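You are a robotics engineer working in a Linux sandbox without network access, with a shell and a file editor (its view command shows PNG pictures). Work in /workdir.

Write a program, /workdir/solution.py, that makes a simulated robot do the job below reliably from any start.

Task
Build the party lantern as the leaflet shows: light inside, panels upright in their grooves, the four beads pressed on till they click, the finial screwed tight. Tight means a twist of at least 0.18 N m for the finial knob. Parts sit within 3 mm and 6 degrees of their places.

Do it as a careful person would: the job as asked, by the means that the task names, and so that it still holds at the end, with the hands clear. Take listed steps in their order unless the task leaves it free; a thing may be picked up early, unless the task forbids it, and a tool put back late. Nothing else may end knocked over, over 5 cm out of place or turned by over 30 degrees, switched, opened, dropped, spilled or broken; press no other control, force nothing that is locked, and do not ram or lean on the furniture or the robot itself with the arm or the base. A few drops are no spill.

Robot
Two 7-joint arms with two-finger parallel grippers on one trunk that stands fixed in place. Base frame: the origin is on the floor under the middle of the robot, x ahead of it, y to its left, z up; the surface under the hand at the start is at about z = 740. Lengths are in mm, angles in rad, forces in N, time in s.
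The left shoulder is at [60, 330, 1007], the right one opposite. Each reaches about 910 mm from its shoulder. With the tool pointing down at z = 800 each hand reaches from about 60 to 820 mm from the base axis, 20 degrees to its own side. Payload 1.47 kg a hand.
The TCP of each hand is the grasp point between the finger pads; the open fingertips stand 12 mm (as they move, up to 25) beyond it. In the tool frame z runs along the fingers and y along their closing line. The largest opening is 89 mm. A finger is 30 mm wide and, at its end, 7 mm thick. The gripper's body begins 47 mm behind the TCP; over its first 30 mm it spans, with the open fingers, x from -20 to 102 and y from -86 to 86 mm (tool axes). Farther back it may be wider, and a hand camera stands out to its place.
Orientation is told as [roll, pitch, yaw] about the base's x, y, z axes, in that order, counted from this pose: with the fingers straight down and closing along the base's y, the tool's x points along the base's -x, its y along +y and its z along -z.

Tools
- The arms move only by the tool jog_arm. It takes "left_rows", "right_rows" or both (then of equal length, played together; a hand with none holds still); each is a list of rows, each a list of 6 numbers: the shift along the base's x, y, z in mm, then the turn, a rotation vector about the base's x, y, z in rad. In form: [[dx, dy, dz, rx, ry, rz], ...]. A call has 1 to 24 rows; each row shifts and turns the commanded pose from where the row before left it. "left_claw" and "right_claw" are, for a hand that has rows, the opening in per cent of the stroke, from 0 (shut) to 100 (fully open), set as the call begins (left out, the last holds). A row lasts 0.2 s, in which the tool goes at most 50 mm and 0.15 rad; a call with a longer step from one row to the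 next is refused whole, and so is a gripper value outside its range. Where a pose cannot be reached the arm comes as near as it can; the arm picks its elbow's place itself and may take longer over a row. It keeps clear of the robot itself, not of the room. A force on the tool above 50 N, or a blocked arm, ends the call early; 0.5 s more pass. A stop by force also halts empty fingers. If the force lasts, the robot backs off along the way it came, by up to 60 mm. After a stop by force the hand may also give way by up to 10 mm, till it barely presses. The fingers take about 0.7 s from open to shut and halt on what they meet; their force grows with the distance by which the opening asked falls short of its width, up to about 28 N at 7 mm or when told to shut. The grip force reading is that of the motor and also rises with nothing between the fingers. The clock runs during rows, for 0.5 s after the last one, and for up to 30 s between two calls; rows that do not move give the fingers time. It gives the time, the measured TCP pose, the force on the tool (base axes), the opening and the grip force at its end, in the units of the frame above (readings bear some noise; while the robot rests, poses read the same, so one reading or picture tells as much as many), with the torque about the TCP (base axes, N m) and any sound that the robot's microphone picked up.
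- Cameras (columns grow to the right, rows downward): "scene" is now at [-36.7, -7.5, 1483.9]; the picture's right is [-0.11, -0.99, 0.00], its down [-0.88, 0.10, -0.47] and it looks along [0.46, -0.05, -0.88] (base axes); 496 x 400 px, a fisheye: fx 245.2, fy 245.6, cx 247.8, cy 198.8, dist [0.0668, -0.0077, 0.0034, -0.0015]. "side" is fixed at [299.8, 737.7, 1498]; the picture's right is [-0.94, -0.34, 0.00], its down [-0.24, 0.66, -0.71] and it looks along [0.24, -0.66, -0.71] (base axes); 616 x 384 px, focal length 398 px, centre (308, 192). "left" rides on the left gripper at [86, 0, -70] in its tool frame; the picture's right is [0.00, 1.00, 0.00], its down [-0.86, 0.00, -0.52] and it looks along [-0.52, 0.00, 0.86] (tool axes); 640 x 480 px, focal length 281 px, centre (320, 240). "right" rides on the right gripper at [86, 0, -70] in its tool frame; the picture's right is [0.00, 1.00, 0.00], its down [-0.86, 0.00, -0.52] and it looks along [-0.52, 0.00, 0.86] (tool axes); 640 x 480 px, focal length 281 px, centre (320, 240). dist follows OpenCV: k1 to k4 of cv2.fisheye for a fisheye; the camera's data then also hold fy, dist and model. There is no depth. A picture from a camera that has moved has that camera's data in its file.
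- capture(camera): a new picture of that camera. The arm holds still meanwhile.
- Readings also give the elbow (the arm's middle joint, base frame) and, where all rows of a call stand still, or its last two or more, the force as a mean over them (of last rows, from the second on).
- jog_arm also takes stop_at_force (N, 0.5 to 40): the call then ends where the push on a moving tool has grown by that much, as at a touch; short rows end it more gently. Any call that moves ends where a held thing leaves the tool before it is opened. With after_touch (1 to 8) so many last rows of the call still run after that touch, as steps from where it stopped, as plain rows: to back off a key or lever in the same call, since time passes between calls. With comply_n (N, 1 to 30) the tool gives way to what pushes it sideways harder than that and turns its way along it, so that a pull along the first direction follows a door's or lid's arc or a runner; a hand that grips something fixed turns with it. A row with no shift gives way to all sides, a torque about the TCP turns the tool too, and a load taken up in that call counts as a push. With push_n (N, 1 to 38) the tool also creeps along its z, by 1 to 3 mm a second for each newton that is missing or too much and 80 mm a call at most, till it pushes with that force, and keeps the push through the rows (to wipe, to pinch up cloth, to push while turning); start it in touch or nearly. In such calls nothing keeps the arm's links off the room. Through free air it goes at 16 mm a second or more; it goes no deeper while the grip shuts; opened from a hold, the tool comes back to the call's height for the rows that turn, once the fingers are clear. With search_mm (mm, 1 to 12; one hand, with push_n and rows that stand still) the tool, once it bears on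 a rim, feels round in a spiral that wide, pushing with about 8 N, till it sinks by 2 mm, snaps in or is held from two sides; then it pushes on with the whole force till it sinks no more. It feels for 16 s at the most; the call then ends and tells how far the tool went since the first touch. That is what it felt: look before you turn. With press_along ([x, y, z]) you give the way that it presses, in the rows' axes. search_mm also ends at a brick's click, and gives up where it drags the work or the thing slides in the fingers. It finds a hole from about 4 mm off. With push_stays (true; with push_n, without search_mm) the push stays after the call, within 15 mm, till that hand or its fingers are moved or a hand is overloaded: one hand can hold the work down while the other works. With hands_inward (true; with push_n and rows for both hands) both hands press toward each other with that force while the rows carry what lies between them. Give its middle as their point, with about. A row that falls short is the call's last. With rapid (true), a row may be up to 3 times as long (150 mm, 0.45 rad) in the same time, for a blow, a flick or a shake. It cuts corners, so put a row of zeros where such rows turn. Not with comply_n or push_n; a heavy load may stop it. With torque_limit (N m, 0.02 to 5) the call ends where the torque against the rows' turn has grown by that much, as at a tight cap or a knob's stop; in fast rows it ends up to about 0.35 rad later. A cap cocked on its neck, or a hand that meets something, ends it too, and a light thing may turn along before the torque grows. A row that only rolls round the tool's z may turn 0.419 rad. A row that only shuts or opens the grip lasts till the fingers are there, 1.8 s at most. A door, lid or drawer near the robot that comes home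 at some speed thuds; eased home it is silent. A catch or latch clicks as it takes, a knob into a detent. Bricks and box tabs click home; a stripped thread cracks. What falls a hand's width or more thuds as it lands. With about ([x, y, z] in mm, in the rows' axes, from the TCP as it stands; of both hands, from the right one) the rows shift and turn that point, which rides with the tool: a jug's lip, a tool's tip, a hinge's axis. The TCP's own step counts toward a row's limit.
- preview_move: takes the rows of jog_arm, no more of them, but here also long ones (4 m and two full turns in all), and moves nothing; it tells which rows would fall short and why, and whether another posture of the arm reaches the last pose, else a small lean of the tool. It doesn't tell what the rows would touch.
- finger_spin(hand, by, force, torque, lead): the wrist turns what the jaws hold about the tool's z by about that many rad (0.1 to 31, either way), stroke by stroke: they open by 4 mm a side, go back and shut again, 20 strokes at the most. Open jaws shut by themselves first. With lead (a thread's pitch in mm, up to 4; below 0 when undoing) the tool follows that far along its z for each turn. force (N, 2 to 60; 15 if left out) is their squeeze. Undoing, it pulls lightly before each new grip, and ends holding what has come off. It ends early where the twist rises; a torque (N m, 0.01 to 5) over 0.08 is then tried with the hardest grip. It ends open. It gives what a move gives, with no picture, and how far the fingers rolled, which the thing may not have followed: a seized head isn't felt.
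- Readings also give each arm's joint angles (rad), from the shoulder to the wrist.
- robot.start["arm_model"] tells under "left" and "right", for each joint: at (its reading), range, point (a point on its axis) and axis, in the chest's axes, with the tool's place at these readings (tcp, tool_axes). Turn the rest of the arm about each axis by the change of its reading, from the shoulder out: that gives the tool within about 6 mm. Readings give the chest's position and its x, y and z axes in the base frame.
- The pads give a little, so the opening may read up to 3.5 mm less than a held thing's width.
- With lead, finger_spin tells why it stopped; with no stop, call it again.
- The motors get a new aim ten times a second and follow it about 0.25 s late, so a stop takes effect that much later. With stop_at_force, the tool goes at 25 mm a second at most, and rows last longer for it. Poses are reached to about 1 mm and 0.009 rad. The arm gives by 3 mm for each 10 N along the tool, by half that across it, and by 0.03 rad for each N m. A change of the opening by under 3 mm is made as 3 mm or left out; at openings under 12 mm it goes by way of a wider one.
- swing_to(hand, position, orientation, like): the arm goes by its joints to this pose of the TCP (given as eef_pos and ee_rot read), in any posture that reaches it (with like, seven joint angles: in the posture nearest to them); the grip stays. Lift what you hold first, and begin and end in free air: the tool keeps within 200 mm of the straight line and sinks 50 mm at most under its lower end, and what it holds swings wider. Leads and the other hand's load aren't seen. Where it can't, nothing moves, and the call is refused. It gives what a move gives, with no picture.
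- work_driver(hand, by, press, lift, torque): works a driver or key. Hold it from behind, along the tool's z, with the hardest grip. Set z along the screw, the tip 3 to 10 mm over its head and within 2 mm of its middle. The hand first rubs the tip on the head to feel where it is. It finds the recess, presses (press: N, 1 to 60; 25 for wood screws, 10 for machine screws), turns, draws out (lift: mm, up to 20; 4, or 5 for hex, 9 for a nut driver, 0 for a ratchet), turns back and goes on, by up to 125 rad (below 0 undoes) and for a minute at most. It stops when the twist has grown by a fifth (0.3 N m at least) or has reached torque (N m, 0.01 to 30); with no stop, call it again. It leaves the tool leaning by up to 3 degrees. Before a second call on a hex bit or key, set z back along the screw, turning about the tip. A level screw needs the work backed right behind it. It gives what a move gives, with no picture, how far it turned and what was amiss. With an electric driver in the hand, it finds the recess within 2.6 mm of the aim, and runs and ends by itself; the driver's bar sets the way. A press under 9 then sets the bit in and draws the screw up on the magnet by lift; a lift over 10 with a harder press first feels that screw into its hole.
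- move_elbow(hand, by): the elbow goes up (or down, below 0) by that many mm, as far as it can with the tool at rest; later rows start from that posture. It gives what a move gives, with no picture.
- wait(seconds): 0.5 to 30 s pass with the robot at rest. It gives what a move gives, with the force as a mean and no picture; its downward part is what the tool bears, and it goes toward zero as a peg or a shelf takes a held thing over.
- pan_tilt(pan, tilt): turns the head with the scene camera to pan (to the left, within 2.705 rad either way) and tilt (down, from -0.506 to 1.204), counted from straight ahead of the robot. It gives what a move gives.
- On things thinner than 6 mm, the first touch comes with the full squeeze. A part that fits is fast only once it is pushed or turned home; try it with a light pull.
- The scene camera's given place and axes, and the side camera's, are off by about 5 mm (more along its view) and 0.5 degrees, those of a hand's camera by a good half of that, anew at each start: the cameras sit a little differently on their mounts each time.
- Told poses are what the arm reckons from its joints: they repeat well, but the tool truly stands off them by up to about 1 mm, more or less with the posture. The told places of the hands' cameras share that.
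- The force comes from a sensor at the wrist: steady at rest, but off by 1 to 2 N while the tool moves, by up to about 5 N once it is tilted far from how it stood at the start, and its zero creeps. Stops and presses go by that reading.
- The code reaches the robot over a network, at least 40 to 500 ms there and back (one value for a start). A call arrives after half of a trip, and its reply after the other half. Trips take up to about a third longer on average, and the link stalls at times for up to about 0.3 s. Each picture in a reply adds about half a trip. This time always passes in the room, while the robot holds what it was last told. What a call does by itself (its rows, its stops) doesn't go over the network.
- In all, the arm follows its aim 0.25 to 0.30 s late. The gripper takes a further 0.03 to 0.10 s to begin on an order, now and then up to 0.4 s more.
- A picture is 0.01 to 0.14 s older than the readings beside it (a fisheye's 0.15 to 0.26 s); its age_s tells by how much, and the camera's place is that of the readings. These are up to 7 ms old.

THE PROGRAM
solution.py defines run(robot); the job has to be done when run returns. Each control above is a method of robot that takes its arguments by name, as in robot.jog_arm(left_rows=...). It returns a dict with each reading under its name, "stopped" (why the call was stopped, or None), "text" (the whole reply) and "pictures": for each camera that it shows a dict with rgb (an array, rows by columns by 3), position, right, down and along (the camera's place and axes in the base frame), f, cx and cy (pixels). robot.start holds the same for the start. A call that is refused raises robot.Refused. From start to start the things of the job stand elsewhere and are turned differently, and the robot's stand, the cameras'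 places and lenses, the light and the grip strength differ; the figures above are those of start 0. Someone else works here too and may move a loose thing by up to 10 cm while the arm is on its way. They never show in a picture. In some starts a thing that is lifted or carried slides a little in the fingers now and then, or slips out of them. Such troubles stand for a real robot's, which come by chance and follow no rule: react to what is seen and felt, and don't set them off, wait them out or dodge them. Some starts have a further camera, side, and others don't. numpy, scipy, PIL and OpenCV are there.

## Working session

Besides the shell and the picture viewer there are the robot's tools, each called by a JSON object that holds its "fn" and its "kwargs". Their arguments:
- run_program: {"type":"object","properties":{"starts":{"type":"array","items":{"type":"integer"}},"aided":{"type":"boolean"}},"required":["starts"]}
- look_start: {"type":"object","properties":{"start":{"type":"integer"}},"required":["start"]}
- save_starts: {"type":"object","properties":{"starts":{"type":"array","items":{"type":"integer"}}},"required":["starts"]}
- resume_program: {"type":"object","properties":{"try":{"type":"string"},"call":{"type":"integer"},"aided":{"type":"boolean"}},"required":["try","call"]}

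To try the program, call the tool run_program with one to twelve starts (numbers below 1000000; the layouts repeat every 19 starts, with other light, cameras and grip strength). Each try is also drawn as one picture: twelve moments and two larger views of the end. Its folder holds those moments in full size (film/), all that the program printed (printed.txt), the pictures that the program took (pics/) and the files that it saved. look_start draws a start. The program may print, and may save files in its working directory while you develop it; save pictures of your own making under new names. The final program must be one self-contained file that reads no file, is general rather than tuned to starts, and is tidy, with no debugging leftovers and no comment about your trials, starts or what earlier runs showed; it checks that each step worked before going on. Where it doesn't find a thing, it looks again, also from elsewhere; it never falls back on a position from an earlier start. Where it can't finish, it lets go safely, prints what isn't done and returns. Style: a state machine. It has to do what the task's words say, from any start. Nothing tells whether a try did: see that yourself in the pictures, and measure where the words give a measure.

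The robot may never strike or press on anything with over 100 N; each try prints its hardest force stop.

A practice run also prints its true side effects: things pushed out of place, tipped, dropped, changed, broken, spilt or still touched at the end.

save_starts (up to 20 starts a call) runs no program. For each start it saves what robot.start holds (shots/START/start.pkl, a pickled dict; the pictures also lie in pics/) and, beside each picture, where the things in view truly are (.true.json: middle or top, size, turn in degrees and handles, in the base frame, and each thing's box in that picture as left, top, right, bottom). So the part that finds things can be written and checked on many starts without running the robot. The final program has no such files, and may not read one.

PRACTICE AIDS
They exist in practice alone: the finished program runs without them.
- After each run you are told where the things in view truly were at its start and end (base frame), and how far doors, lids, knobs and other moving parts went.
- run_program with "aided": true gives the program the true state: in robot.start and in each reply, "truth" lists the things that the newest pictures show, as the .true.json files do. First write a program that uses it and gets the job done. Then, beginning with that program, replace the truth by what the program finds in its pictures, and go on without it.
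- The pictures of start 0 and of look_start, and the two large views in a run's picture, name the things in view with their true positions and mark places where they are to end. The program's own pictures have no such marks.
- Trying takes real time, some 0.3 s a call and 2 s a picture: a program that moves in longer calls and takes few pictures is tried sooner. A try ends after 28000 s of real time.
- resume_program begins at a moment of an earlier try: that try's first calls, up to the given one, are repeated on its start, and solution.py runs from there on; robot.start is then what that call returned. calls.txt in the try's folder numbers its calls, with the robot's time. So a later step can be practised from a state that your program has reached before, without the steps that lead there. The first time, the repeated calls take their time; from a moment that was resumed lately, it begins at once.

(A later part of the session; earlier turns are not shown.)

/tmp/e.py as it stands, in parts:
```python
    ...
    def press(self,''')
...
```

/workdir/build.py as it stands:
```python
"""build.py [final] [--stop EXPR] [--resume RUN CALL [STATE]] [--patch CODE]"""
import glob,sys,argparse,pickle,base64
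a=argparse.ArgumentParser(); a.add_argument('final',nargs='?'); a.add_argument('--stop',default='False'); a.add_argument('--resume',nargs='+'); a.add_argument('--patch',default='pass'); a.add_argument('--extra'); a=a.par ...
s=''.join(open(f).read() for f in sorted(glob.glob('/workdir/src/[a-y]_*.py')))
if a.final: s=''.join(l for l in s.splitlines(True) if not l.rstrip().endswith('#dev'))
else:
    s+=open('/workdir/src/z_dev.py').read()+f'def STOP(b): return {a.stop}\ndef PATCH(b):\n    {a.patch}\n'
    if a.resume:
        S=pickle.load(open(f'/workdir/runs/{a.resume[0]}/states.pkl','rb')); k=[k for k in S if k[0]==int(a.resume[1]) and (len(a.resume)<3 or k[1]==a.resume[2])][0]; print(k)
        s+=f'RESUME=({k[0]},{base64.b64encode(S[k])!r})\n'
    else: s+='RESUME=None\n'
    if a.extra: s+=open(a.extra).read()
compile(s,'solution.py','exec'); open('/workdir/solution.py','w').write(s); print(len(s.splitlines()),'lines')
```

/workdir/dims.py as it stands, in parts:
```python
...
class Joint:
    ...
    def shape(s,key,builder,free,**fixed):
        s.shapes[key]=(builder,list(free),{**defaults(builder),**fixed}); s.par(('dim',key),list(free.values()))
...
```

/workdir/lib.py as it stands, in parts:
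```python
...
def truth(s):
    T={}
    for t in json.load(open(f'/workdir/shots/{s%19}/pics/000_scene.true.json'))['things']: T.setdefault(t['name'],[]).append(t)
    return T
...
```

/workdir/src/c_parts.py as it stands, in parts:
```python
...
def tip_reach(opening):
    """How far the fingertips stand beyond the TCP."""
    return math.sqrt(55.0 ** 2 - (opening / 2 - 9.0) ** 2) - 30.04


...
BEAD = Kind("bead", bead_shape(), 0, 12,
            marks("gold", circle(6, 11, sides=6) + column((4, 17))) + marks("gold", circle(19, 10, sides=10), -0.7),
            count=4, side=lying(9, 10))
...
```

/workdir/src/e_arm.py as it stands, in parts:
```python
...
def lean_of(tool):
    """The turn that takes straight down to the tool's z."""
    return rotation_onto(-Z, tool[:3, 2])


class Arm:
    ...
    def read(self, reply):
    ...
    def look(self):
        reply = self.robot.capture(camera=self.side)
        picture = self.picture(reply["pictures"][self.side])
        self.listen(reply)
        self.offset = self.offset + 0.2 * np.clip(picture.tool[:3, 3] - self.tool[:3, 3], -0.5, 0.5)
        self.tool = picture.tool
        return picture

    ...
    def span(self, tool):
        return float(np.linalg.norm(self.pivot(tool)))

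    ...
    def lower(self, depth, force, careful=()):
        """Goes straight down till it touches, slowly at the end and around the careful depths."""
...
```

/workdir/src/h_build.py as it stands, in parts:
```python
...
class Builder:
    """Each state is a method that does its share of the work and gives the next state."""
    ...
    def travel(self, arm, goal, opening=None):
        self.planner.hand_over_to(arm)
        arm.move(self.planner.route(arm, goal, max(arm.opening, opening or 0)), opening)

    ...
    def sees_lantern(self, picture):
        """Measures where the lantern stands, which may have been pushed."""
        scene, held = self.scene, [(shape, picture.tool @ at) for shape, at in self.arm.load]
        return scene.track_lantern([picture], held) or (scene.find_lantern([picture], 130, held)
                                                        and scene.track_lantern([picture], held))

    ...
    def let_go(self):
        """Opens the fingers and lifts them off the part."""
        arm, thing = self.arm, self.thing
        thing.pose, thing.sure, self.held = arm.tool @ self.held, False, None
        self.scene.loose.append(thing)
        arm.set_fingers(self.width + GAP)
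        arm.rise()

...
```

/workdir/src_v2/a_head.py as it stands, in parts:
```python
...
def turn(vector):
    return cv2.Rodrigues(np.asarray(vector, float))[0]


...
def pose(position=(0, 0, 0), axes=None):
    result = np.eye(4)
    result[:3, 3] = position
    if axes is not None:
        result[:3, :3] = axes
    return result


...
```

```bash
cd /workdir; cat src/z_dev.py; cat lib.py; cat ed.py; cat lg.py; cat t_run.py
```

```text
# ---- development only
import pickle as _pk, time as _tm, io as _io, os as _os, base64 as _b64, traceback as _tb
_LOG = open('log.txt', 'w', buffering=1)
_KINDS = {k.name: k for k in (BASE, LIGHT, POST, PANEL, FRAME, BEAD, LARGE_ROOF, SMALL_ROOF, FINIAL, STORE, LEAFLET)}
_SHAPES = {'s:' + n: k.shape for n, k in _KINDS.items()}
_SHAPES.update({'h:' + k.name: s for k, s in HOLDERS.items()})
def _fmt(a):
    if isinstance(a, np.ndarray) and a.shape == (4, 4):
        ax = a[:3, :3] @ DOWN if a[2, 2] < -0.3 else a[:3, :3]
        return '(%.1f,%.1f,%.1f y%.1f t%.1f)' % (*a[:3, 3], math.degrees(yaw_of(ax)), math.degrees(tilt_of(ax)))
    if isinstance(a, np.ndarray): return '[' + ' '.join('%.3g' % v if abs(v) < 1 else '%.1f' % v for v in a.round(3)) + ']'
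    if isinstance(a, (float, np.floating)): return '%.2f' % a
    return str(a)
def note(*a): print('    ', *map(_fmt, a), file=_LOG)
class _P(_pk.Pickler):
    def persistent_id(s, o):
        if isinstance(o, Kind): return 'k:' + o.name
        if isinstance(o, _Robot): return 'robot'
        if isinstance(o, Shape):
            for n, x in _SHAPES.items():
                if x is o: return n
            return 'lantern'
        if isinstance(o, Picture): return 'none'
        if isinstance(o, type) and globals().get(o.__name__) is o and o is not Counter: return 'c:' + o.__name__
class _U(_pk.Unpickler):
    def persistent_load(s, i): return globals()[i[2:]] if i[:2] == 'c:' else _KINDS[i[2:]] if i[:2] == 'k:' else s.robot if i == 'robot' else _SHAPES.get(i)
_STATES = {}
def mark(b):
    r = b.robot
    print('==', b.state, 'call', r.n, 'clock %.0f' % r.clock, 'real %.0f' % (_tm.time() - r.t0), 'cpu %.0f' % _tm.process_time(), b.todo[0].kind.name if b.todo else '', len(b.todo), 'tries', b.tries, file=_LOG)
    f = _io.BytesIO(); _P(f).dump(b); _STATES[(r.n, b.state)] = f.getvalue(); _pk.dump(_STATES, open('states.pkl', 'wb'))
    if STOP(b): raise SystemExit
class _Robot:
    def __init__(s, r, n=0): s.r, s.start, s.Refused, s.n, s.clock, s.t0, s.keys, s.seen = r, r.start, r.Refused, n, 0, _tm.time(), set(r.start), {}
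    def __getattr__(s, name):
        def call(**k):
            s.n += 1
            args = {a: (_fmt(np.sum(v, 0)) + 'x%d' % len(v) if a.endswith('rows') else _fmt(v)) for a, v in k.items()}
            line = '%d %s %s' % (s.n, name, ' '.join('%s=%s' % kv for kv in args.items()))
            try: r = getattr(s.r, name)(**k)
            except Exception as e:
                print(line, 'REFUSED', e, file=_LOG); raise
            h = 'left' if 'left_rows' in k or k.get('hand') == 'left' else 'right'
            if name == 'preview_move': line += ' -> ' + r['text'][:300].replace('\n', ' ')
            elif h + '_eef_pos' in r:
                s.clock = r['clock']
                line += ' -> t%.1f %s %s F%s T%s o%.1f j7 %s' % (s.clock, _fmt(np.array(r[h + '_eef_pos'])), _fmt(np.array(r[h + '_ee_rot'])), _fmt(np.array(r[h + '_wrist_force'])), _fmt(np.array(r[h + '_ft_torque'])), r[h + '_opening'], ','.join('%.2f' % v for v in r[h + '_joint angles']))
                if r.get('stopped'): line += ' STOP ' + r['stopped'][:70]
                extra = [l for l in r['text'].split('\n') if l.strip() and not l.startswith(('clock', 'left_', 'right_', 'chest', 'head pan', 'stopped'))]
                if extra: line += ' TEXT ' + ' / '.join(extra)[:500]
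                new = {a: r[a] for a in r if a not in s.keys and a not in ('stopped', 'truth', 'text', 'pictures')}
                if new: line += ' KEYS ' + str(new)[:300]
            print(line, file=_LOG)
            if name == 'capture' and r.get('truth'):
                T = r['truth']; T = T.get('things', T) if isinstance(T, dict) else T
                rows = ['%s %s y%.1f t%.1f' % (t['name'], t.get('centre'), t.get('yaw', 0), t.get('tilt', 0)) for t in T]
                fresh = [x for x in rows if x not in s.seen]; s.seen.update(dict.fromkeys(rows))
                if fresh: print('     TRUTH', ' | '.join(fresh), file=_LOG)
            return r
        return call
def run(robot):
    if RESUME:
        n, data = RESUME
        r = _Robot(robot, n); u = _U(_io.BytesIO(_b64.b64decode(data))); u.robot = r; b = u.load()
        built, b.scene.built, b.scene.lantern = b.scene.built, [], BASE.shape
        for st in built: b.scene.add_to_lantern(st)
        PATCH(b)
    else: b = Builder(_Robot(robot))
    try: b.run()
    except SystemExit: print('stopped for development')
    except Exception:
        _tb.print_exc(file=_LOG); print(_tb.format_exc()[-700:])
"""development: loads the sources as one module"""
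import glob as _g, pickle, json, time, sys
for _f in sorted(_g.glob('/workdir/src/[a-y]_*.py')): exec(compile(open(_f).read(),_f,'exec'))
note=lambda *a:None
np.set_printoptions(suppress=True,linewidth=200,precision=2)
from mont import mont
def told_camera(p): 
    u,_,v=np.linalg.svd(np.c_[p['right'],p['down'],p['along']]); return pose(p['position'],u@v)
def told_tool(d,h): return pose(d[h+'_eef_pos'],Rotation.from_euler('xyz',d[h+'_ee_rot']).as_matrix()@DOWN)
def load_log(path):
    L=pickle.load(open(path,'rb')); out=[]; M={}
    for n,h,p,d in L: M.setdefault(h,[]).append(inverse(told_tool(d,h))@told_camera(p))
    M={h:pose(np.mean([m[:3,3] for m in ms],0),Rotation.from_matrix([m[:3,:3] for m in ms]).mean().as_matrix()) for h,ms in M.items()}
    for n,h,p,d in L:
        q=Picture(p,told_camera(p)@inverse(M[h]),M[h],d[h+'_opening']); q.name=n; q.side=h; q.d=d; out.append(q)
    return out
def truth(s):
    T={}
    for t in json.load(open(f'/workdir/shots/{s%19}/pics/000_scene.true.json'))['things']: T.setdefault(t['name'],[]).append(t)
    return T
def project(pic,pts): return pic.pixels(apply(inverse(pic.camera),np.atleast_2d(pts)))
def brief(p): return '(%.1f,%.1f,%.1f y%.1f t%.1f)'%(*p[:3,3],math.degrees(yaw_of(p)),math.degrees(tilt_of(p)))
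def draw(pic,items,scale=3,crop=None,gamma=0.7,size=None,text=None):
    """items: (shape,pose[,others])"""
    ms=[Match(pic,it[0],it[1],(list(it[2]) if len(it)>2 else [])+([] if it[0] is FINGER else pic.hand()),2) for it in items]
    if crop is None:
        u=np.vstack([project(pic,apply(it[1],it[0].corners)) for it in items]); lo=np.maximum(u.min(0)-15,0); hi=np.minimum(u.max(0)+15,pic.size)
        if (hi-lo).min()<5: lo,hi=np.zeros(2),pic.size
        crop=[int(lo[0]),int(lo[1]),int(hi[0]),int(hi[1])]
    im=pic.rgb[crop[1]:crop[3],crop[0]:crop[2]]
    if size: scale=size/max(im.shape[:2])
    im=cv2.resize((255*(im/255)**gamma).astype('u1'),None,fx=scale,fy=scale,interpolation=cv2.INTER_CUBIC)
    for m in ms:
        for f,n,o,w in zip(m.found,m.normals,m.off,m.weights):
            q=((f-o*n-crop[:2]+.5)*scale-.5)*8
            cv2.circle(im,(int(q[0]),int(q[1])),9 if scale>1.5 else 5,(0,255,255) if abs(o)<1 and w>.15 else (255,0,255),-1,cv2.LINE_AA,3)
    im=np.ascontiguousarray(im[::-1,::-1])
    if text: cv2.putText(im,text,(2,12),0,.45,(255,255,0),1)
    return im
import re as _re, io as _io
from PIL import Image as _Im
class Run:
    """a try's saved states and pictures"""
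    def __init__(s,name):
        s.dir=_g.glob(f'/workdir/runs/*{name}')[0]; s.S=pickle.load(open(s.dir+'/states.pkl','rb')); s.open={}; o={'left':88.7,'right':88.7}
        for l in open(s.dir+'/log.txt'):
            m=_re.match(r'(\d+) (?:jog_arm |finger_spin hand=)(left|right).* o([\d.]+) j7',l)
            if m: o[m[2]]=float(m[3])
            m=_re.match(r'(\d+) capture camera=(left|right)',l)
            if m: s.open[int(m[1])]=(m[2],o[m[2]])
    def state(s,n,name=None):
        k=[k for k in s.S if k[0]<=n and (name is None or k[1]==name)][-1]
        K={k.name:k for k in (BASE,LIGHT,POST,PANEL,FRAME,BEAD,LARGE_ROOF,SMALL_ROOF,FINIAL,STORE,LEAFLET)}
        SH={'s:'+n:k.shape for n,k in K.items()}; SH.update({'h:'+k.name:v for k,v in HOLDERS.items()})
        class U(pickle.Unpickler):
            def persistent_load(u,i): return globals()[i[2:]] if i[:2]=='c:' else K[i[2:]] if i[:2]=='k:' else SH.get(i)
        b=U(_io.BytesIO(s.S[k])).load(); built,b.scene.built,b.scene.lantern=b.scene.built,[],BASE.shape
        b.scene.built=built[:-1]
        for a in b.arms: a.__dict__.setdefault('wound',False); a.__dict__.setdefault('offset',np.zeros(3))
        if built: b.scene.add_to_lantern(built[-1])
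        return b
    def pic(s,n,b=None,raw=False):
        side,op=s.open[n]; b=b or s.state(10**6); arm=[a for a in b.arms if a.side==side][0]
        f=sorted((f for f in _g.glob(f'{s.dir}/pics/*.png') if '/000_' not in f),key=lambda f:int(f.split('/')[-1].split('_')[0]))[list(s.open).index(n)-len(s.open)]; assert side in f; shot=json.load(open(f[:-3]+'json')); shot['rgb']=np.array(_Im.open(f).convert('RGB'))
        arm.opening=op; p=arm.picture(shot); p.side=side; p.n=n
        if s.dir.split('/')[-1]<'012' and not raw: p.mount=s.mount(side)
        return p
    def mount(s,side):
        """old runs: measured anew"""
        import os
        f=f'{s.dir}/mount_{side}.npy'
        if not os.path.exists(f):
            ns=[n for n in s.open if s.open[n][0]==side][:3]; ps=[s.pic(n,raw=True) for n in ns]
            for p in ps: p.mount=MOUNT
            calibrate(ps,s.state(30).scene.base); np.save(f,ps[0].mount)
        return np.load(f)
    def pics(s,a,b):
        st=s.state(10**6); return [s.pic(n,st) for n in s.open if a<=n<=b]
def sub(f,a,b):
    f='/workdir/src/'+f; s=open(f).read(); assert s.count(a)==1,(f,a,s.count(a)); open(f,'w').write(s.replace(a,b))
def between(f,a,z,b):
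    """replaces from a up to (not including) z"""
    f='/workdir/src/'+f; s=open(f).read(); assert s.count(a)==1,(f,a,s.count(a)); i=s.index(a); j=s.index(z,i+1) if z else len(s); open(f,'w').write(s[:i]+b+s[j:])
"""lg.py RUN [from call] [to call] [-q quiet: no plain moves] [-g regex]"""
import sys,re,glob,argparse
a=argparse.ArgumentParser(); a.add_argument('run'); a.add_argument('a',nargs='?',type=int,default=0); a.add_argument('b',nargs='?',type=int,default=10**6); a.add_argument('-q',action='store_true'); a.add_argument('-g'); a.add_argument('-w',type=int,default=200); a=a.parse_args()
for d in sorted(glob.glob(f'/workdir/runs/*{a.run}')):
  n=0; print('#',d[14:])
  for l in open(d+'/log.txt'):
    m=re.match(r'(\d+) (jog|cap|prev|fing|wait|swing|move_)',l)
    if m: n=int(m[1])
    if not a.a<=n<=a.b: continue
    l=re.sub(r" KEYS .*","",l.rstrip()); l=re.sub(r"(left|right) joints allow a turn about the tool's z of: \[[^]]*\]( / )?","",l); l=re.sub(r' TEXT *$','',l)
    l=l.replace('jog_arm ','').replace('left_rows=','L').replace('right_rows=','R').replace('stop_at_force','saf').replace('the force on the tool changed by as much as was asked; the commanded p','touch').replace('capture camera=','cap ').replace('press_along=[0, 0, -1]','').replace('     ',' ')
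    l=re.sub(r'(left|right)_claw=','c',l); l=re.sub(r' j7 \S+','',l)
    if a.g:
        if re.search(a.g,l): print(n,l[:a.w])
        continue
    if 'candidate' in l or re.match(r'\d+ cap',l) or 'every row' in l: continue
    if a.q and ((m and not re.search('STOP|TEXT|REFUSED|short',l)) or l.startswith('==')): continue
    print(l[:a.w])
"""dry run up to the first call"""
import runpy,pickle,os
os.makedirs('/tmp/dry',exist_ok=True); os.chdir('/tmp/dry')
m=runpy.run_path('/workdir/solution.py')
class R:
    class Refused(Exception): pass
    start=pickle.load(open('/workdir/shots/4/start.pkl','rb'))
    def __getattr__(s,n):
        def f(**k): print('CALL',n,str(k)[:200]); raise SystemExit
        return f
m['run'](R()); print(open('log.txt').read())
```

```bash
cd /workdir; python3 lg.py 014_start20 236 300 -w 210; tail -15 solution.py | cut -c1-200
```

```text
# 014_start20
236 R[0 0 0 0 0 0]x1 c0.00 -> t455.2 [318.1 47.9 777.9] [-0.002 -0.349 -0.014] F[0.2 -0.1 0.4] T[0.02 0.07 0] o17.6
237 R[0 0 28.0 0 0 0]x2 saf=20 -> t457.1 [317.8 47.6 806.3] [0 -0.349 -0.014] F[0.6 0.1 0.1] T[0 0.12 -0.01] o17.6
238 R[0 0 17.0 -0 0 -0]x1 -> t458.1 [318.2 47.6 823.0] [0 -0.349 -0.016] F[0.7 0.4 0.3] T[-0.05 0.14 -0.03] o17.6
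 held (7.3,-0.2,28.8 y-0.0 t20.0) 0.71 0.68 46
== carry call 239 clock 458 real 2061 cpu 73 bead 7 tries 1
240 R[128.1 18.9 124.6 0.304 0.57 -2.5]x24 -> t464.2 [446.2 65.9 947.7] [-0.136 -0.098 -2.5] F[0.4 0.2 0.4] T[-0.04 0.05 0] o17.6
241 R[44.8 6.6 0 -0.183 0.232 -0.795]x8 -> t466.5 [491.0 72.5 948.2] [-0.004 -0.349 2.9] F[-0.1 -0.4 0.3] T[0.05 -0.05 -0.03] o17.6
242 R[0 0 -16.0 0 0 0]x1 saf=6 -> t468.0 [491.3 72.2 931.7] [-0.004 -0.349 2.9] F[0.1 -0.3 0.4] T[0.03 -0.03 -0.02] o17.6
== line_up call 242 clock 468 real 2092 cpu 73 bead 7 tries 1
 held (7.1,-0.1,29.0 y-0.0 t20.0) 0.67 0.64 47
 lantern (436.2,17.0,748.1 y2.2 t0.0) 0.53 657
 error [0.374 1.2 0.038 -3.0 1.1 -5.1]
244 R[0 1.2 0 0 0 0]x1 -> t469.4 [491.4 73.3 931.8] [-0.004 -0.349 2.9] F[-0.2 -0.2 0.2] T[0.02 -0.05 -0.02] o17.6
 settled [0 -0.017 -0.226 -3.7 0.876 -4.5]
== seat call 244 clock 469 real 2097 cpu 73 bead 7 tries 1
245 R[0 0 -22.0 0 0 0]x11 saf=6 -> t472.7 [491.0 73.4 913.4] [-0.004 -0.349 2.9] F[-0.2 -0.7 0.7] T[0.05 -0.03 -0.03] o17.6 STOP stopped in row 11 (right hand): the force on the tool changed by as mu
 lowered 1.13 [-0.2 -0.7 0.7]
== click call 245 clock 473 real 2127 cpu 74 bead 7 tries 1
246 R[0 0 0 0 0 0]x8 push_n=17  comply_n=2 -> t475.1 [491.1 73.3 913.2] [-0.012 -0.344 2.9] F[-2.2 -2.3 16.9] T[-0.01 0.06 -0.02] o17.6
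 pressed 0.91 [-2.2 -2.3 16.9] False
247 R[0 0 0 0 0 0]x1 c35.96 -> t476.6 [491.0 73.1 913.4] [-0.012 -0.344 2.9] F[-0.3 -0.3 0.2] T[0.05 -0.07 -0.03] o31.6
248 R[0 0 55.0 0 0 0]x2 -> t477.8 [489.3 71.3 956.0] [0 -0.346 2.9] F[0.1 -0.4 0] T[0.06 -0.01 -0.03] o31.6
249 R[1.8 2.0 12.2 0 0 0]x1 -> t478.8 [490.7 73.4 968.3] [0 -0.346 2.9] F[-0.1 -0.5 -0.4] T[0.07 -0.01 -0.04] o31.6
== press_home call 249 clock 479 real 2186 cpu 74 bead 7 tries 1
 TRUTH lantern post [384.0, -40.0, 816.0] y-87.0 t0.0
 lantern (436.3,17.0,748.0 y2.3 t0.1) 0.58 660
251 R[5.1 -0.883 -22.1 0 0 0]x2 c0.00 -> t480.6 [496.9 72.6 947.5] [0 -0.346 2.9] F[-0.3 -0.1 0.2] T[0.03 -0.05 -0.03] o0.0
252 R[0 0 -24.0 0 0 0]x10 saf=4 -> t483.3 [496.4 72.8 929.9] [0 -0.346 2.9] F[-0.2 -0.3 1.0] T[0.02 -0.03 -0.01] o0.0 STOP stopped in row 10 (right hand): the force on the tool changed by as mu
253 R[0 0 0 0 0 0]x8 push_n=24  comply_n=2 -> t485.7 [498.3 73.1 928.4] [-0.012 -0.344 2.9] F[-0.6 -2.6 24.0] T[0.03 0.09 -0.03] o0.0
 pressed 24 2.40 [-0.6 -2.6 24.0] False
254 R[0 0 0 0 0 0]x8 push_n=31  comply_n=2 -> t488.0 [498.4 72.4 927.9] [-0.01 -0.347 2.9] F[-1.8 -3.0 32.1] T[0 0.12 -0.01] o0.0
 pressed 31 1.90 [-1.8 -3.0 32.1] False
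255 R[0 0 0 0 0 0]x8 push_n=38  comply_n=2 -> t490.4 [498.6 72.3 927.7] [-0.009 -0.359 2.9] F[-0.8 -2.0 37.9] T[0.06 0.12 -0.02] o0.0
 pressed 38 1.70 [-0.8 -2.0 37.9] False
256 R[0 0 -1.0 0 0 0]x3 -> t491.8 [498.6 72.3 927.7] [-0.009 -0.359 2.9] F[-0.7 -2.0 37.7] T[0.06 0.13 -0.03] o0.0
 pressed more [-0.7 -2.0 37.7] False
257 R[0 0 -1.0 0 0 0]x3 -> t493.2 [498.6 72.4 927.6] [-0.009 -0.359 2.9] F[-1.2 -2.4 39.4] T[0.06 0.16 -0.03] o0.0
 pressed more [-1.2 -2.4 39.4] False
258 R[0 0 -1.0 0 0 0]x3 -> t494.5 [498.6 72.4 927.6] [-0.011 -0.359 2.9] F[-1.8 -3.0 40.8] T[0.06 0.18 -0.03] o0.0
 pressed more [-1.8 -3.0 40.8] False
259 R[0 0 -1.0 0 0 0]x3 -> t495.9 [498.7 72.5 927.6] [-0.011 -0.361 2.9] F[-2.2 -3.2 42.5] T[0.01 0.2 0] o0.0
 pressed more [-2.2 -3.2 42.5] False
260 R[0 0 -1.0 0 0 0]x3 -> t497.3 [498.7 72.6 927.6] [-0.011 -0.359 2.9] F[-2.7 -3.9 44.0] T[0.01 0.22 0] o0.0
 pressed more [-2.7 -3.9 44.0] False
261 R[0 0 20.0 0 0 0]x1 -> t498.2 [497.7 71.0 928.2] [0 -0.363 2.9] F[4.3 2.4 16.4] T[0.15 -0.08 -0.08] o0.0
262 R[0 0 55.0 0 0 0]x2 c35.96 -> t499.4 [493.6 67.8 969.7] [0.019 -0.373 2.9] F[-0.1 -0.1 -0.4] T[0.01 -0.01 -0.02] o32.0
263 R[5.0 4.5 13.5 0.022 -0.019 0]x1 -> t500.4 [498.3 72.4 983.2] [-0.009 -0.358 2.9] F[-0.1 -0.5 0] T[0.07 -0.03 -0.04] o32.0
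== press_home call 263 clock 500 real 2412 cpu 74 bead 7 tries 4
 TRUTH blossom panel [492.0, 20.0, 819.0] y92.0 t0.0 | top frame [436.0, 18.0, 877.0] y2.0 t0.0 | large roof [288.0, -192.0, 804.0] y-95.0 t0.0
 lantern (436.6,17.5,748.1 y2.3 t0.1) 0.59 644
265 R[-1.8 0.579 -37.3 0 0 0]x2 c0.00 -> t502.4 [496.3 73.0 946.1] [-0.005 -0.361 2.9] F[-0.7 -0.7 0.1] T[0.1 -0.1 -0.06] o0.0
266 R[0 0 -24.0 0 0 0]x10 saf=4 -> t504.9 [496.8 73.4 929.7] [-0.005 -0.361 2.9] F[0.1 -0.3 1.0] T[0.04 -0.01 -0.02] o0.0 STOP stopped in row 9 (right hand): the force on the tool changed by as muc
267 R[0 0 0 0 0 0]x8 push_n=24  comply_n=2 -> t507.3 [498.3 73.8 928.3] [-0.021 -0.353 2.9] F[-1.5 -2.6 23.8] T[0.01 0.05 -0.03] o0.0
 pressed 24 2.39 [-1.5 -2.6 23.8] False
268 R[0 0 0 0 0 0]x8 push_n=31  comply_n=2 -> t509.7 [498.6 73.7 928.1] [-0.019 -0.363 2.9] F[-0.8 -2.5 30.3] T[0.03 0.08 -0.01] o0.0
 pressed 31 2.19 [-0.8 -2.5 30.3] False
269 R[0 0 0 0 0 0]x8 push_n=38  comply_n=2 -> t512.1 [498.6 73.1 927.8] [-0.01 -0.372 2.9] F[-0.5 -2.8 38.9] T[0.04 0.14 -0.05] o0.0
 pressed 38 1.89 [-0.5 -2.8 38.9] False
270 R[0 0 -1.0 0 0 0]x3 -> t513.4 [498.6 73.2 927.8] [-0.012 -0.372 2.9] F[-0.4 -2.5 38.9] T[0 0.16 -0.03] o0.0
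 pressed more [-0.4 -2.5 38.9] False
271 R[0 0 -1.0 0 0 0]x3 -> t514.8 [498.6 73.3 927.8] [-0.012 -0.372 2.9] F[-1.3 -3.3 40.4] T[0 0.16 -0.03] o0.0
 pressed more [-1.3 -3.3 40.4] False
272 R[0 0 -1.0 0 0 0]x3 -> t516.2 [498.6 73.4 927.8] [-0.012 -0.372 2.9] F[-1.8 -3.7 42.0] T[-0.02 0.17 -0.01] o0.0
 pressed more [-1.8 -3.7 42.0] False
273 R[0 0 -1.0 0 0 0]x3 -> t517.5 [498.6 73.6 927.8] [-0.012 -0.372 2.9] F[-2.2 -4.1 43.3] T[-0.03 0.21 0] o0.0
 pressed more [-2.2 -4.1 43.3] False
274 R[0 0 -1.0 0 0 0]x3 -> t518.9 [498.6 73.6 927.8] [-0.016 -0.372 2.9] F[-1.7 -3.1 44.7] T[-0.03 0.23 -0.03] o0.0
 pressed more [-1.7 -3.1 44.7] False
275 R[0 0 20.0 0 0 0]x1 -> t520.0 [497.6 71.5 928.3] [-0.002 -0.377 2.9] F[3.1 1.3 17.9] T[0.1 -0.05 -0.06] o0.0
276 R[0 0 55.0 0 0 0]x2 c35.96 -> t521.2 [493.9 69.2 969.3] [0.018 -0.386 2.9] F[-0.5 -0.6 -0.4] T[0.09 -0.06 -0.06] o32.0
277 R[4.7 3.9 14.0 0.022 -0.019 0]x1 -> t522.2 [498.3 72.8 984.0] [-0.012 -0.377 2.9] F[0 -0.7 0.1] T[0.1 -0.01 -0.05] o32.0
== check call 277 clock 522 real 2577 cpu 74 bead 7 tries 7
 TRUTH lantern post [379.0, 70.0, 816.0] y-86.0 t0.0 | blossom panel [382.0, 15.0, 819.0] y93.0 t0.0 | blossom panel [435.0, 72.0, 819.0] y2.0 t0.0
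 lantern (436.5,17.6,748.3 y2.3 t0.1) 0.60 648
 checked (-0.2,0.5,1.7 y0.0 t0.0) 0.84 59
== choose call 278 clock 522 real 2578 cpu 74 bead 6 tries 0
279 R[-199.5 -573.2 106.5 -0.249 -0.323 -1.2]x20 -> t530.8 [298.5 -500.7 1090.2] [0 -0.005 1.7] F[0 0.1 0.1] T[-0.01 0.01 0] o32.0
280 swing_to hand=right position=[300.0, -500.0, 1090.0] orientation=[0.0, 0.0, 1.689980957194133] like=[0.05, -0.72, -0.44, 2.23, -0.28, 1.58, 1.165314758999589] -> t532.0 [299.8 -500.5 1090.2] [0 -0.004 1.7] 
 plan bead left 2.38 lean 0.00 0.50 (311.8,135.4,776.5 y93.2 t0.0) (379.3,70.6,910.4 y-177.7 t0.1) ok
== approach call 282 clock 532 real 2598 cpu 78 bead 6 tries 0
283 L[11.2 -364.6 0 -0.004 0.008 -2.9]x24 c35.96 -> t537.9 [312.0 135.2 1089.9] [0.004 0.002 1.6] F[-0.3 0.3 -0.2] T[-0.06 -0.06 0.01] o32.0
284 L[0 -0 -268.8 -0 -0 0]x7 c35.96 -> t540.1 [311.8 135.7 821.5] [0.003 -0.004 1.6] F[-0.3 0.5 -0.2] T[-0.07 -0.04 0.01] o32.0
 track bead (311.3,135.2,749.1 y2.2 t0.0) 0.90 58 moved 0.56
== grasp call 285 clock 540 real 2616 cpu 78 bead 6 tries 1
286 L[-0.511 -0.229 -0 -0 -0 -0]x1 -> t541.4 [311.7 134.4 821.4] [0 0 1.6] F[-0.2 0.5 0] T[-0.1 -0.03 -0.01] o32.0
287 L[0 0 -45.0 0 0 0]x4 saf=6 -> t544.3 [311.3 135.3 776.5] [0 -0.002 1.6] F[-0.2 0.5 -0.2] T[-0.09 -0.04 0] o32.0
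 track bead (311.1,134.9,748.8 y-1.9 t0.0) 0.63 68 moved 0.35
289 L[0 0 0 0 0 0]x1 c0.00 -> t545.8 [311.5 135.1 775.8] [0 0 1.6] F[0 0.5 0.4] T[-0.09 -0.03 -0.01] o17.6
290 L[0 0 28.0 0 0 0]x2 saf=20 -> t547.7 [311.6 135.7 805.0] [0 0 1.6] F[-0.2 0.3 -0.2] T[-0.05 -0.05 -0.01] o17.6
291 L[0 0 17.0 0 0 0]x1 -> t548.7 [311.2 135.1 821.8] [0 0 1.6] F[-0.6 0.6 -0.3] T[-0.08 -0.08 0] o17.6
 TRUTH corner bead [311.0, 135.0, 805.0] y160.0 t0.0
 held (-0.2,-0.2,27.2 y-0.0 t0.0) 0.68 0.58 53
== carry call 292 clock 549 real 2663 cpu 78 bead 6 tries 1
293 L[68.2 -64.9 133.5 -0 0 1.6]x18 -> t553.5 [378.8 69.7 954.9] [-0.002 -0.002 -3.1] F[-0.3 0.5 -0.1] T[-0.09 -0.04 -0.02] o17.6
294 L[0 0 -16.0 -0 0 0]x1 saf=6 -> t554.9 [378.9 69.8 938.9] [-0.002 0 -3.1] F[-0.2 0.3 -0.1] T[-0.05 -0.04 -0.01] o17.6
== line_up call 294 clock 555 real 2690 cpu 78 bead 6 tries 1
 TRUTH corner bead [379.0, 70.0, 922.0] y-111.0 t0.0
 held (-0.1,-0.3,27.5 y-0.0 t0.0) 0.73 0.66 52
 lantern (436.7,17.4,747.7 y2.4 t0.1) 0.58 425
 error [-0.405 -0.164 0.305 -2.1 -0.754 1.4]
 settled [-0.405 -0.164 0.305 -2.1 -0.754 1.4]
== seat call 295 clock 555 real 2692 cpu 78 bead 6 tries 1
296 L[0 0 -31.0 0 0 0]x11 saf=6 -> t558.7 [379.0 69.3 911.5] [-0.002 -0.002 -3.1] F[-0.4 0.7 0.8] T[-0.1 -0.04 0] o17.6 STOP stopped in row 11 (left hand): the force on the tool changed by as muc
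 lowered 1.51 [-0.4 0.7 0.8]
== click call 296 clock 559 real 2723 cpu 78 bead 6 tries 1
297 L[0 0 0 0 0 0]x8 push_n=17  comply_n=2 -> t561.0 [378.8 69.2 911.2] [0.007 0.007 -3.1] F[-2.0 1.3 16.3] T[-0.02 -0.01 0] o17.6
 pressed 1.21 [-2.0 1.3 16.3] False
298 L[0 0 0 0 0 0]x1 c35.96 -> t562.6 [378.7 69.2 911.4] [0.007 0.007 -3.1] F[-0.3 0.5 0.1] T[-0.08 -0.05 0] o32.5
299 L[0 0 55.0 0 0 0]x2 -> t563.8 [375.9 71.6 956.0] [-0.004 -0.005 -3.1] F[-0.1 0.6 -0.1] T[-0.1 -0.01 0] o32.5
300 L[2.9 -2.4 10.2 0 0 0]x1 -> t564.8 [378.6 69.3 966.2] [-0.005 -0.007 -3.1] F[-0.3 0.5 -0.3] T[-0.07 -0.04 -0.01] o32.5
== press_home call 300 clock 565 real 2778 cpu 78 bead 6 tries 1
    except Exception:
        _tb.print_exc(file=_LOG); print(_tb.format_exc()[-700:])
def STOP(b): return False
def PATCH(b):
    pass
RESUME=(245,b'gASVoysAAAAAAACMCWM6QnVpbGRlcpRRKYGUfZQojAVyb2JvdJRoA1GMBXNjZW5llIwHYzpTY2VuZZRRKYGUfZQojARiYXNllIwWbnVtcHkuX2NvcmUubXVsdGlhcnJheZSMDF9yZWNvbnN0cnVjdJSTlIwFbnVtcHmUjAduZGFycmF5lJOUSwCFlE
def say(arm,*a): print(*a,'z %.2f'%arm.tool[2,3],np.round(arm.force,1),np.round(arm.torque,2),'clicked',arm.clicked)
def click(self):
    arm=self.arm
    say(arm,'start')
    for f in (13,17,21,25,29,33):
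        arm.press(f,1.6,comply_n=2); say(arm,'in hand',f)
        if arm.clicked: break
    raise SystemExit
Builder.click=click
```

{"fn": "resume_program", "kwargs": {"try": "014_start20", "call": 245, "aided": true}}

```text
start 20: the program ran to its end; ended at 487 s after 6 calls; force stops 0; side effects: ln frame is still touched; ln bead3 is still touched; picture: runs/015_start20/film.png
truly, at the start (base frame, mm): lantern base middle [435.0, 17.0, 822.0], turned -89.0 degrees; battery light middle [317.0, -345.0, 772.0], turned -120.0 degrees; lantern post middle [301.0, 169.0, 804.0], turned -89.0 degrees; lantern post middle [361.0, 171.0, 804.0], turned -89.0 degrees; lantern post middle [421.0, 172.0, 804.0], turned -89.0 degrees; lantern post middle [481.0, 174.0, 804.0], turned -89.0 degrees; blossom panel middle [296.0, 299.0, 799.0], turned -89.0 degrees; blossom panel middle [356.0, 300.0, 799.0], turned -89.0 degrees; blossom panel middle [416.0, 302.0, 799.0], turned -89.0 degrees; blossom panel middle [476.0, 304.0, 799.0], turned -89.0 degrees; top frame middle [478.0, -167.0, 755.0], turned -89.0 degrees; large roof middle [289.0, -192.0, 804.0], turned -95.0 degrees; small roof middle [458.0, -361.0, 762.0], turned 176.0 degrees; corner bead middle [230.0, 244.0, 759.0], turned 90.0 degrees; corner bead middle [311.0, 135.0, 759.0], turned 160.0 degrees; corner bead middle [222.0, 60.0, 749.0], turned -90.0 degrees
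truly, at the end (base frame, mm): lantern base middle [436.0, 17.0, 822.0], turned -88.0 degrees; battery light middle [437.0, 17.0, 792.0], turned -57.0 degrees; lantern post middle [493.0, -36.0, 816.0], turned -90.0 degrees; lantern post middle [379.0, 70.0, 816.0], turned -87.0 degrees; lantern post middle [384.0, -40.0, 816.0], turned -87.0 degrees; lantern post middle [489.0, 74.0, 816.0], turned -88.0 degrees; blossom panel middle [439.0, -38.0, 819.0], turned 2.0 degrees; blossom panel middle [382.0, 15.0, 819.0], turned 92.0 degrees; blossom panel middle [434.0, 72.0, 819.0], turned 2.0 degrees; blossom panel middle [492.0, 19.0, 819.0], turned 92.0 degrees; top frame middle [436.0, 17.0, 877.0], turned 2.0 degrees; large roof middle [288.0, -193.0, 804.0], turned -95.0 degrees; small roof middle [458.0, -361.0, 762.0], turned 177.0 degrees; corner bead middle [230.0, 244.0, 759.0], turned 90.0 degrees; corner bead middle [311.0, 135.0, 759.0], turned 160.0 degrees; corner bead middle [222.0, 60.0, 749.0], turned -90.0 degrees
start z 913.47 [-0.2 -0.7  0.7] [ 0.05 -0.03 -0.03] clicked False
in hand 13 z 913.47 [-0.9 -0.9 12.3] [ 0.03 -0.01 -0.03] clicked False
in hand 17 z 913.37 [-2.1 -2.1 16.8] [ 0.    0.04 -0.02] clicked False
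in hand 21 z 913.17 [-1.9 -2.6 22. ] [ 0.02  0.08 -0.02] clicked False
in hand 25 z 911.97 [-1.7 -1.4 24.5] [-0.02  0.06 -0.02] clicked False
in hand 29 z 911.87 [-1.1 -0.8 28.5] [-0.07 -0.03 -0.02] clicked False
in hand 33 z 911.87 [-0.1 -0.5 32.2] [-0.09  0.   -0.01] clicked False
stopped for development
```

```bash
cd /workdir; ls runs | tail -3; cat runs/015_start20/log.txt | cut -c1-260; cat runs/015_start20/printed.txt | tail
```

```text
014_start32
014_start34
015_start20
== click call 245 clock 0 real 0 cpu 2 bead 7 tries 1
246 jog_arm right_rows=[0 0 0 0 0 0]x8 push_n=13 press_along=[0, 0, -1] comply_n=2 -> t475.1 [491.1 73.3 913.4] [-0.012 -0.344 2.9] F[-0.9 -0.9 12.3] T[0.03 -0.01 -0.03] o17.6 j7 0.52,0.65,0.18,1.29,0.16,1.42,0.85 TEXT right joints allow a turn about the tool'
247 jog_arm right_rows=[0 0 0 0 0 0]x8 push_n=17 press_along=[0, 0, -1] comply_n=2 -> t477.5 [491.2 73.3 913.3] [-0.014 -0.344 2.9] F[-2.1 -2.1 16.8] T[0 0.04 -0.02] o17.6 j7 0.52,0.65,0.19,1.29,0.16,1.42,0.85 TEXT right joints allow a turn about the tool's z 
248 jog_arm right_rows=[0 0 0 0 0 0]x8 push_n=21 press_along=[0, 0, -1] comply_n=2 -> t479.9 [491.1 73.3 913.1] [-0.019 -0.34 2.9] F[-1.9 -2.6 22.0] T[0.02 0.08 -0.02] o17.6 j7 0.52,0.64,0.19,1.30,0.17,1.41,0.85 TEXT right joints allow a turn about the tool's 
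249 jog_arm right_rows=[0 0 0 0 0 0]x8 push_n=25 press_along=[0, 0, -1] comply_n=2 -> t482.2 [491.4 73.4 911.9] [-0.021 -0.338 2.9] F[-1.7 -1.4 24.5] T[-0.02 0.06 -0.02] o17.6 j7 0.52,0.64,0.19,1.31,0.17,1.40,0.85 TEXT right joints allow a turn about the tool'
250 jog_arm right_rows=[0 0 0 0 0 0]x8 push_n=29 press_along=[0, 0, -1] comply_n=2 -> t484.6 [491.3 73.4 911.8] [-0.023 -0.333 2.9] F[-1.1 -0.8 28.5] T[-0.07 -0.03 -0.02] o17.6 j7 0.52,0.64,0.19,1.32,0.16,1.40,0.85 TEXT right joints allow a turn about the tool
251 jog_arm right_rows=[0 0 0 0 0 0]x8 push_n=33 press_along=[0, 0, -1] comply_n=2 -> t487.0 [491.2 73.3 911.8] [-0.026 -0.33 2.9] F[-0.1 -0.5 32.2] T[-0.09 0 -0.01] o17.6 j7 0.52,0.63,0.19,1.33,0.16,1.39,0.84 TEXT right joints allow a turn about the tool's z 
start z 913.47 [-0.2 -0.7  0.7] [ 0.05 -0.03 -0.03] clicked False
in hand 13 z 913.47 [-0.9 -0.9 12.3] [ 0.03 -0.01 -0.03] clicked False
in hand 17 z 913.37 [-2.1 -2.1 16.8] [ 0.    0.04 -0.02] clicked False
in hand 21 z 913.17 [-1.9 -2.6 22. ] [ 0.02  0.08 -0.02] clicked False
in hand 25 z 911.97 [-1.7 -1.4 24.5] [-0.02  0.06 -0.02] clicked False
in hand 29 z 911.87 [-1.1 -0.8 28.5] [-0.07 -0.03 -0.02] clicked False
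in hand 33 z 911.87 [-0.1 -0.5 32.2] [-0.09  0.   -0.01] clicked False
stopped for development
```

```bash
cd /workdir; cat > x_press.py <<'EOF'
def say(arm,*a): print(*a,'z %.2f'%arm.tool[2,3],np.round(arm.tool[:2,3],1),np.round(arm.force,1),np.round(arm.torque,2),'clicked',arm.clicked)
def click(self):
    arm=self.arm
    self.let_go()
    self.sees_lantern(arm.look())
    top = self.goal()[:3, 3] + Z * BEAD.shape.high[2]
    axes = turn(-lean_of(arm.aim)) @ arm.aim[:3,:3]
    goal=pose(top + Z * 20 - axes[:, 2] * tip_reach(0), axes)
    print('span',arm.span(goal), top)
    self.travel(arm,goal,0)
    arm.lower(24,4,[12]); say(arm,'touch')
    for f in (12,16,20,24,28,32,36,38):
        arm.press(f,1.6,comply_n=2); say(arm,'tips',f)
        if arm.clicked: break
    raise SystemExit
Builder.click=click
EOF
python3 build.py --resume 014_start20 245 click --extra x_press.py
```

```text
(245, 'click')
2119 lines
```

{"fn": "resume_program", "kwargs": {"try": "014_start20", "call": 245, "aided": true}}

```text
start 20: the program ran to its end; ended at 493 s after 10 calls; force stops 0; side effects: ln bead3 is still touched; picture: runs/016_start20/film.png
truly, at the start (base frame, mm): lantern base middle [435.0, 17.0, 822.0], turned -89.0 degrees; battery light middle [317.0, -345.0, 772.0], turned -120.0 degrees; lantern post middle [301.0, 169.0, 804.0], turned -89.0 degrees; lantern post middle [361.0, 171.0, 804.0], turned -89.0 degrees; lantern post middle [421.0, 172.0, 804.0], turned -89.0 degrees; lantern post middle [481.0, 174.0, 804.0], turned -89.0 degrees; blossom panel middle [296.0, 299.0, 799.0], turned -89.0 degrees; blossom panel middle [356.0, 300.0, 799.0], turned -89.0 degrees; blossom panel middle [416.0, 302.0, 799.0], turned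 -89.0 degrees; blossom panel middle [476.0, 304.0, 799.0], turned -89.0 degrees; top frame middle [478.0, -167.0, 755.0], turned -89.0 degrees; large roof middle [289.0, -192.0, 804.0], turned -95.0 degrees; small roof middle [458.0, -361.0, 762.0], turned 176.0 degrees; corner bead middle [230.0, 244.0, 759.0], turned 90.0 degrees; corner bead middle [311.0, 135.0, 759.0], turned 160.0 degrees; corner bead middle [222.0, 60.0, 749.0], turned -90.0 degrees
truly, at the end (base frame, mm): lantern base middle [436.0, 17.0, 822.0], turned -88.0 degrees; lantern post middle [493.0, -36.0, 816.0], turned -90.0 degrees; lantern post middle [379.0, 69.0, 816.0], turned -86.0 degrees; lantern post middle [384.0, -40.0, 816.0], turned -87.0 degrees; lantern post middle [489.0, 74.0, 816.0], turned -88.0 degrees; blossom panel middle [439.0, -38.0, 819.0], turned 2.0 degrees; blossom panel middle [382.0, 15.0, 819.0], turned 92.0 degrees; blossom panel middle [434.0, 72.0, 819.0], turned 2.0 degrees; blossom panel middle [492.0, 19.0, 819.0], turned 92.0 degrees; top frame middle [436.0, 17.0, 877.0], turned 2.0 degrees; large roof middle [288.0, -193.0, 804.0], turned -95.0 degrees; small roof middle [458.0, -361.0, 762.0], turned 177.0 degrees; corner bead middle [230.0, 244.0, 759.0], turned 90.0 degrees; corner bead middle [222.0, 60.0, 749.0], turned -90.0 degrees; corner bead middle [489.0, 74.0, 894.0], turned -73.0 degrees; finial knob middle [282.0, -89.0, 762.0], turned -170.0 degrees
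span 546.7737804586656 [488.95213202  74.3924606  903.55604206]
touch z 929.98 [489.2  74.1] [-0.1 -0.2  0.7] [-0.01  0.03  0.  ] clicked False
tips 12 z 929.78 [489.1  74. ] [-1.1 -1.1 11.6] [-0.03  0.05  0.  ] clicked False
tips 16 z 929.58 [489.   74.1] [-1.  -2.3 16.5] [-0.09  0.09  0.  ] clicked False
tips 20 z 929.58 [489.   73.8] [-1.3 -0.9 19.8] [-0.06  0.05 -0.01] clicked False
tips 24 z 929.48 [488.8  73.7] [-0.6 -1.  23.5] [-0.02  0.05 -0.01] clicked False
tips 28 z 928.38 [488.5  73.3] [-0.3 -0.3 27.2] [ 0.02  0.07 -0.01] clicked True
stopped for development
```

```bash
cd /workdir; python3 lg.py 014_start19 -g 'finger_spin|torque_limit|checked' -w 330 | tail -6; cat > tt.py <<'EOF'
from lib import *
for s in range(19):
    T=truth(s); b=T['lantern base'][0]; c=np.array(b.get('centre') or b.get('middle'))
    d=min(np.hypot(c[0]-60,c[1]-sg*330) for sg in (1,-1))
    print(s,c[:2],'yaw %.0f'%b.get('yaw',0),'dist %.0f'%d,'span %.0f'%np.hypot(d-76,749+228.5+10+7.5-24.5+26+247-1007), [tuple(int(v) for v in t['centre']) for t in T.get('corner bead',[])])
EOF
python3 tt.py; grep -h "lantern base" runs/0{08,09,10,11,12,13,14}_*/log.txt | wc -l
```

```text
417  checked (-0.0,0.5,-0.2 y-0.1 t0.1) 0.96 183
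464 464 finger_spin hand=left by=31 force=20 torque=0.08 lead=1.25 -> t873.4 [542.5 143.6 1007.3] [-0.009 0.012 0.032] F[-0.4 -0.5 -0.8] T[0.06 -0.06 0] o38.8 TEXT fingers rolled: 20.42 / strokes: 7
465 465 finger_spin hand=left by=31 force=20 torque=0.08 lead=1.25 -> t934.6 [542.7 143.4 1006.5] [0.005 0.009 0.035] F[-0.5 -0.2 -0.6] T[0.01 -0.08 0] o38.8 TEXT fingers rolled: 15.708 / strokes: 6
466 466 finger_spin hand=left by=31 force=20 torque=0.08 lead=1.25 -> t957.8 [542.5 143.5 1006.4] [0.009 -0.002 1.5] F[-0.3 -0.4 -0.7] T[0.04 -0.04 -0.01] o39.6 STOP the twist at the wrist rose to the torque asked for TEXT fingers rolled: 1.449 / strokes: 3
468 468 L[0 0 0 0 0 -0.432]x24 torque_limit=0.25 push_n=4  -> t963.2 [543.0 144.0 1006.5] [0.003 0 1.3] F[-0.3 -0.5 -0.3] T[0.04 -0.08 -0.04] o25.2 STOP stopped in row 11 (left hand): the torque grew by the amount asked; th
471  checked (-0.1,-0.2,-0.7 y-0.0 t0.0) 0.72 75
0 [542. 142.] yaw -88 dist 517 span 501 [(351, 305, 759), (439, 371, 759), (322, 382, 749)]
1 [435.  17.] yaw -89 dist 488 span 475 [(230, 244, 759), (311, 135, 759), (222, 60, 749)]
2 [450.  51.] yaw 179 dist 480 span 468 [(344, 257, 759), (279, 113, 750), (277, 189, 750)]
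3 [435.  16.] yaw -90 dist 489 span 476 [(422, 216, 759), (236, 81, 759), (320, 84, 759)]
4 [487.   3.] yaw 28 dist 538 span 519 [(314, 19, 759), (315, 111, 759), (318, 243, 759)]
5 [440. -50.] yaw -90 dist 472 span 461 [(395, 145, 759), (227, 234, 750), (266, 171, 759)]
6 [542.  35.] yaw 178 dist 565 span 543 [(333, 157, 749), (437, 125, 759), (490, 247, 759)]
7 [440. -50.] yaw -90 dist 472 span 461 [(275, 161, 759), (229, 162, 750), (266, 100, 759)]
8 [389. -23.] yaw 7 dist 450 span 442 [(367, 104, 759), (274, -100, 759), (237, 159, 759)]
9 [491.   2.] yaw -90 dist 542 span 522 [(295, -80, 759), (494, 203, 759), (387, -100, 759)]
10 [640.   0.] yaw -90 dist 667 span 637 [(461, 335, 759), (460, 133, 759), (429, -42, 749)]
11 [494.  17.] yaw -23 dist 535 span 516 [(276, -16, 750), (311, 296, 759), (326, 113, 759)]
12 [516. 133.] yaw -77 dist 497 span 483 [(451, 474, 759), (364, 209, 759), (549, 294, 759)]
13 [513.  22.] yaw 82 dist 548 span 528 [(379, 141, 759), (330, -9, 750), (361, 211, 759)]
14 [427.  26.] yaw -90 dist 477 span 465 [(286, 23, 759), (391, 143, 759), (285, 229, 759)]
15 [583.  10.] yaw 87 dist 613 span 587 [(379, 150, 750), (486, 322, 759), (475, -77, 759)]
16 [580.  83.] yaw -92 dist 576 span 553 [(439, -13, 759), (398, 82, 759), (495, 189, 759)]
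17 [453.  88.] yaw 178 dist 462 span 452 [(317, 275, 759), (294, 60, 759), (404, 266, 759)]
18 [436.  32.] yaw -21 dist 480 span 468 [(307, 364, 759), (286, 263, 759), (227, 184, 750)]
163
```

```bash
cd /workdir; cat > tt2.py <<'EOF'
import glob,re
import numpy as np
for d in sorted(glob.glob('runs/0*_start*')):
    try: L=open(d+'/log.txt').read().split('\n')
    except Exception: continue
    if d[5:8]<'010': continue
    st='';kind='';last=None;ev=[];n=0
    for l in L:
        m=re.match(r'== (\w+) call (\d+) clock (\d+) real \d+ cpu \d+ (.*) (\d+) tries',l)
        if m: st,n,kind=m[1],m[2],m[4]
        m=re.match(r'\s+lantern \(([-\d.]+),([-\d.]+)',l)
        if m:
            p=np.array([float(m[1]),float(m[2])])
            if last is not None and np.linalg.norm(p-last)>15: ev.append(f'BASE {last}->{p} @{kind}')
            last=p
        if 'TROUBLE' in l and ('left the' in l or 'did not come' in l): ev.append(f'OUT {kind}@{st}:{n}')
        m=re.match(r'\s+held \(([-\d.]+),([-\d.]+),([-\d.]+)',l)
        if m: h=float(m[3])
        m=re.match(r'\s+slid \(([-\d.]+),([-\d.]+),([-\d.]+)',l)
        if m and abs(float(m[3])-h)>2.5: ev.append(f'slid {kind} {float(m[3])-h:.0f}')
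    print(d[5:],ev)
EOF
python3 tt2.py
```

```text
010_start12 ['slid light 3']
010_start4 []
010_start9 ['slid panel 21', 'slid panel 4']
011_start0 []
011_start1 ['slid post 16']
011_start10 ['OUT panel@carry:229']
011_start11 ['OUT post@grasp:62', 'slid panel 20', 'slid panel 13']
011_start13 ['OUT top frame@carry:265', 'OUT top frame@grasp:274']
011_start15 []
011_start16 ['slid post 14', 'OUT top frame@grasp:231']
011_start17 ['slid panel 7']
011_start18 []
011_start5 ['slid panel 3']
011_start7 ['slid post 14']
011_start8 ['OUT small roof@grasp:412']
012_start7 []
013_start0 []
014_start19 []
014_start20 []
014_start21 []
014_start22 ['slid post 3']
014_start23 []
014_start25 []
014_start28 ['slid panel -5', 'slid panel -5', 'OUT small roof@grasp:416']
014_start29 ['slid panel 5']
014_start30 ['slid post 19', 'slid top frame 5', 'OUT bead@carry:307']
014_start31 ['slid panel 20', 'slid panel 3', 'OUT large roof@carry:382']
014_start32 ['OUT bead@carry:267']
014_start34 ['slid panel 5']
015_start20 []
016_start20 []
```

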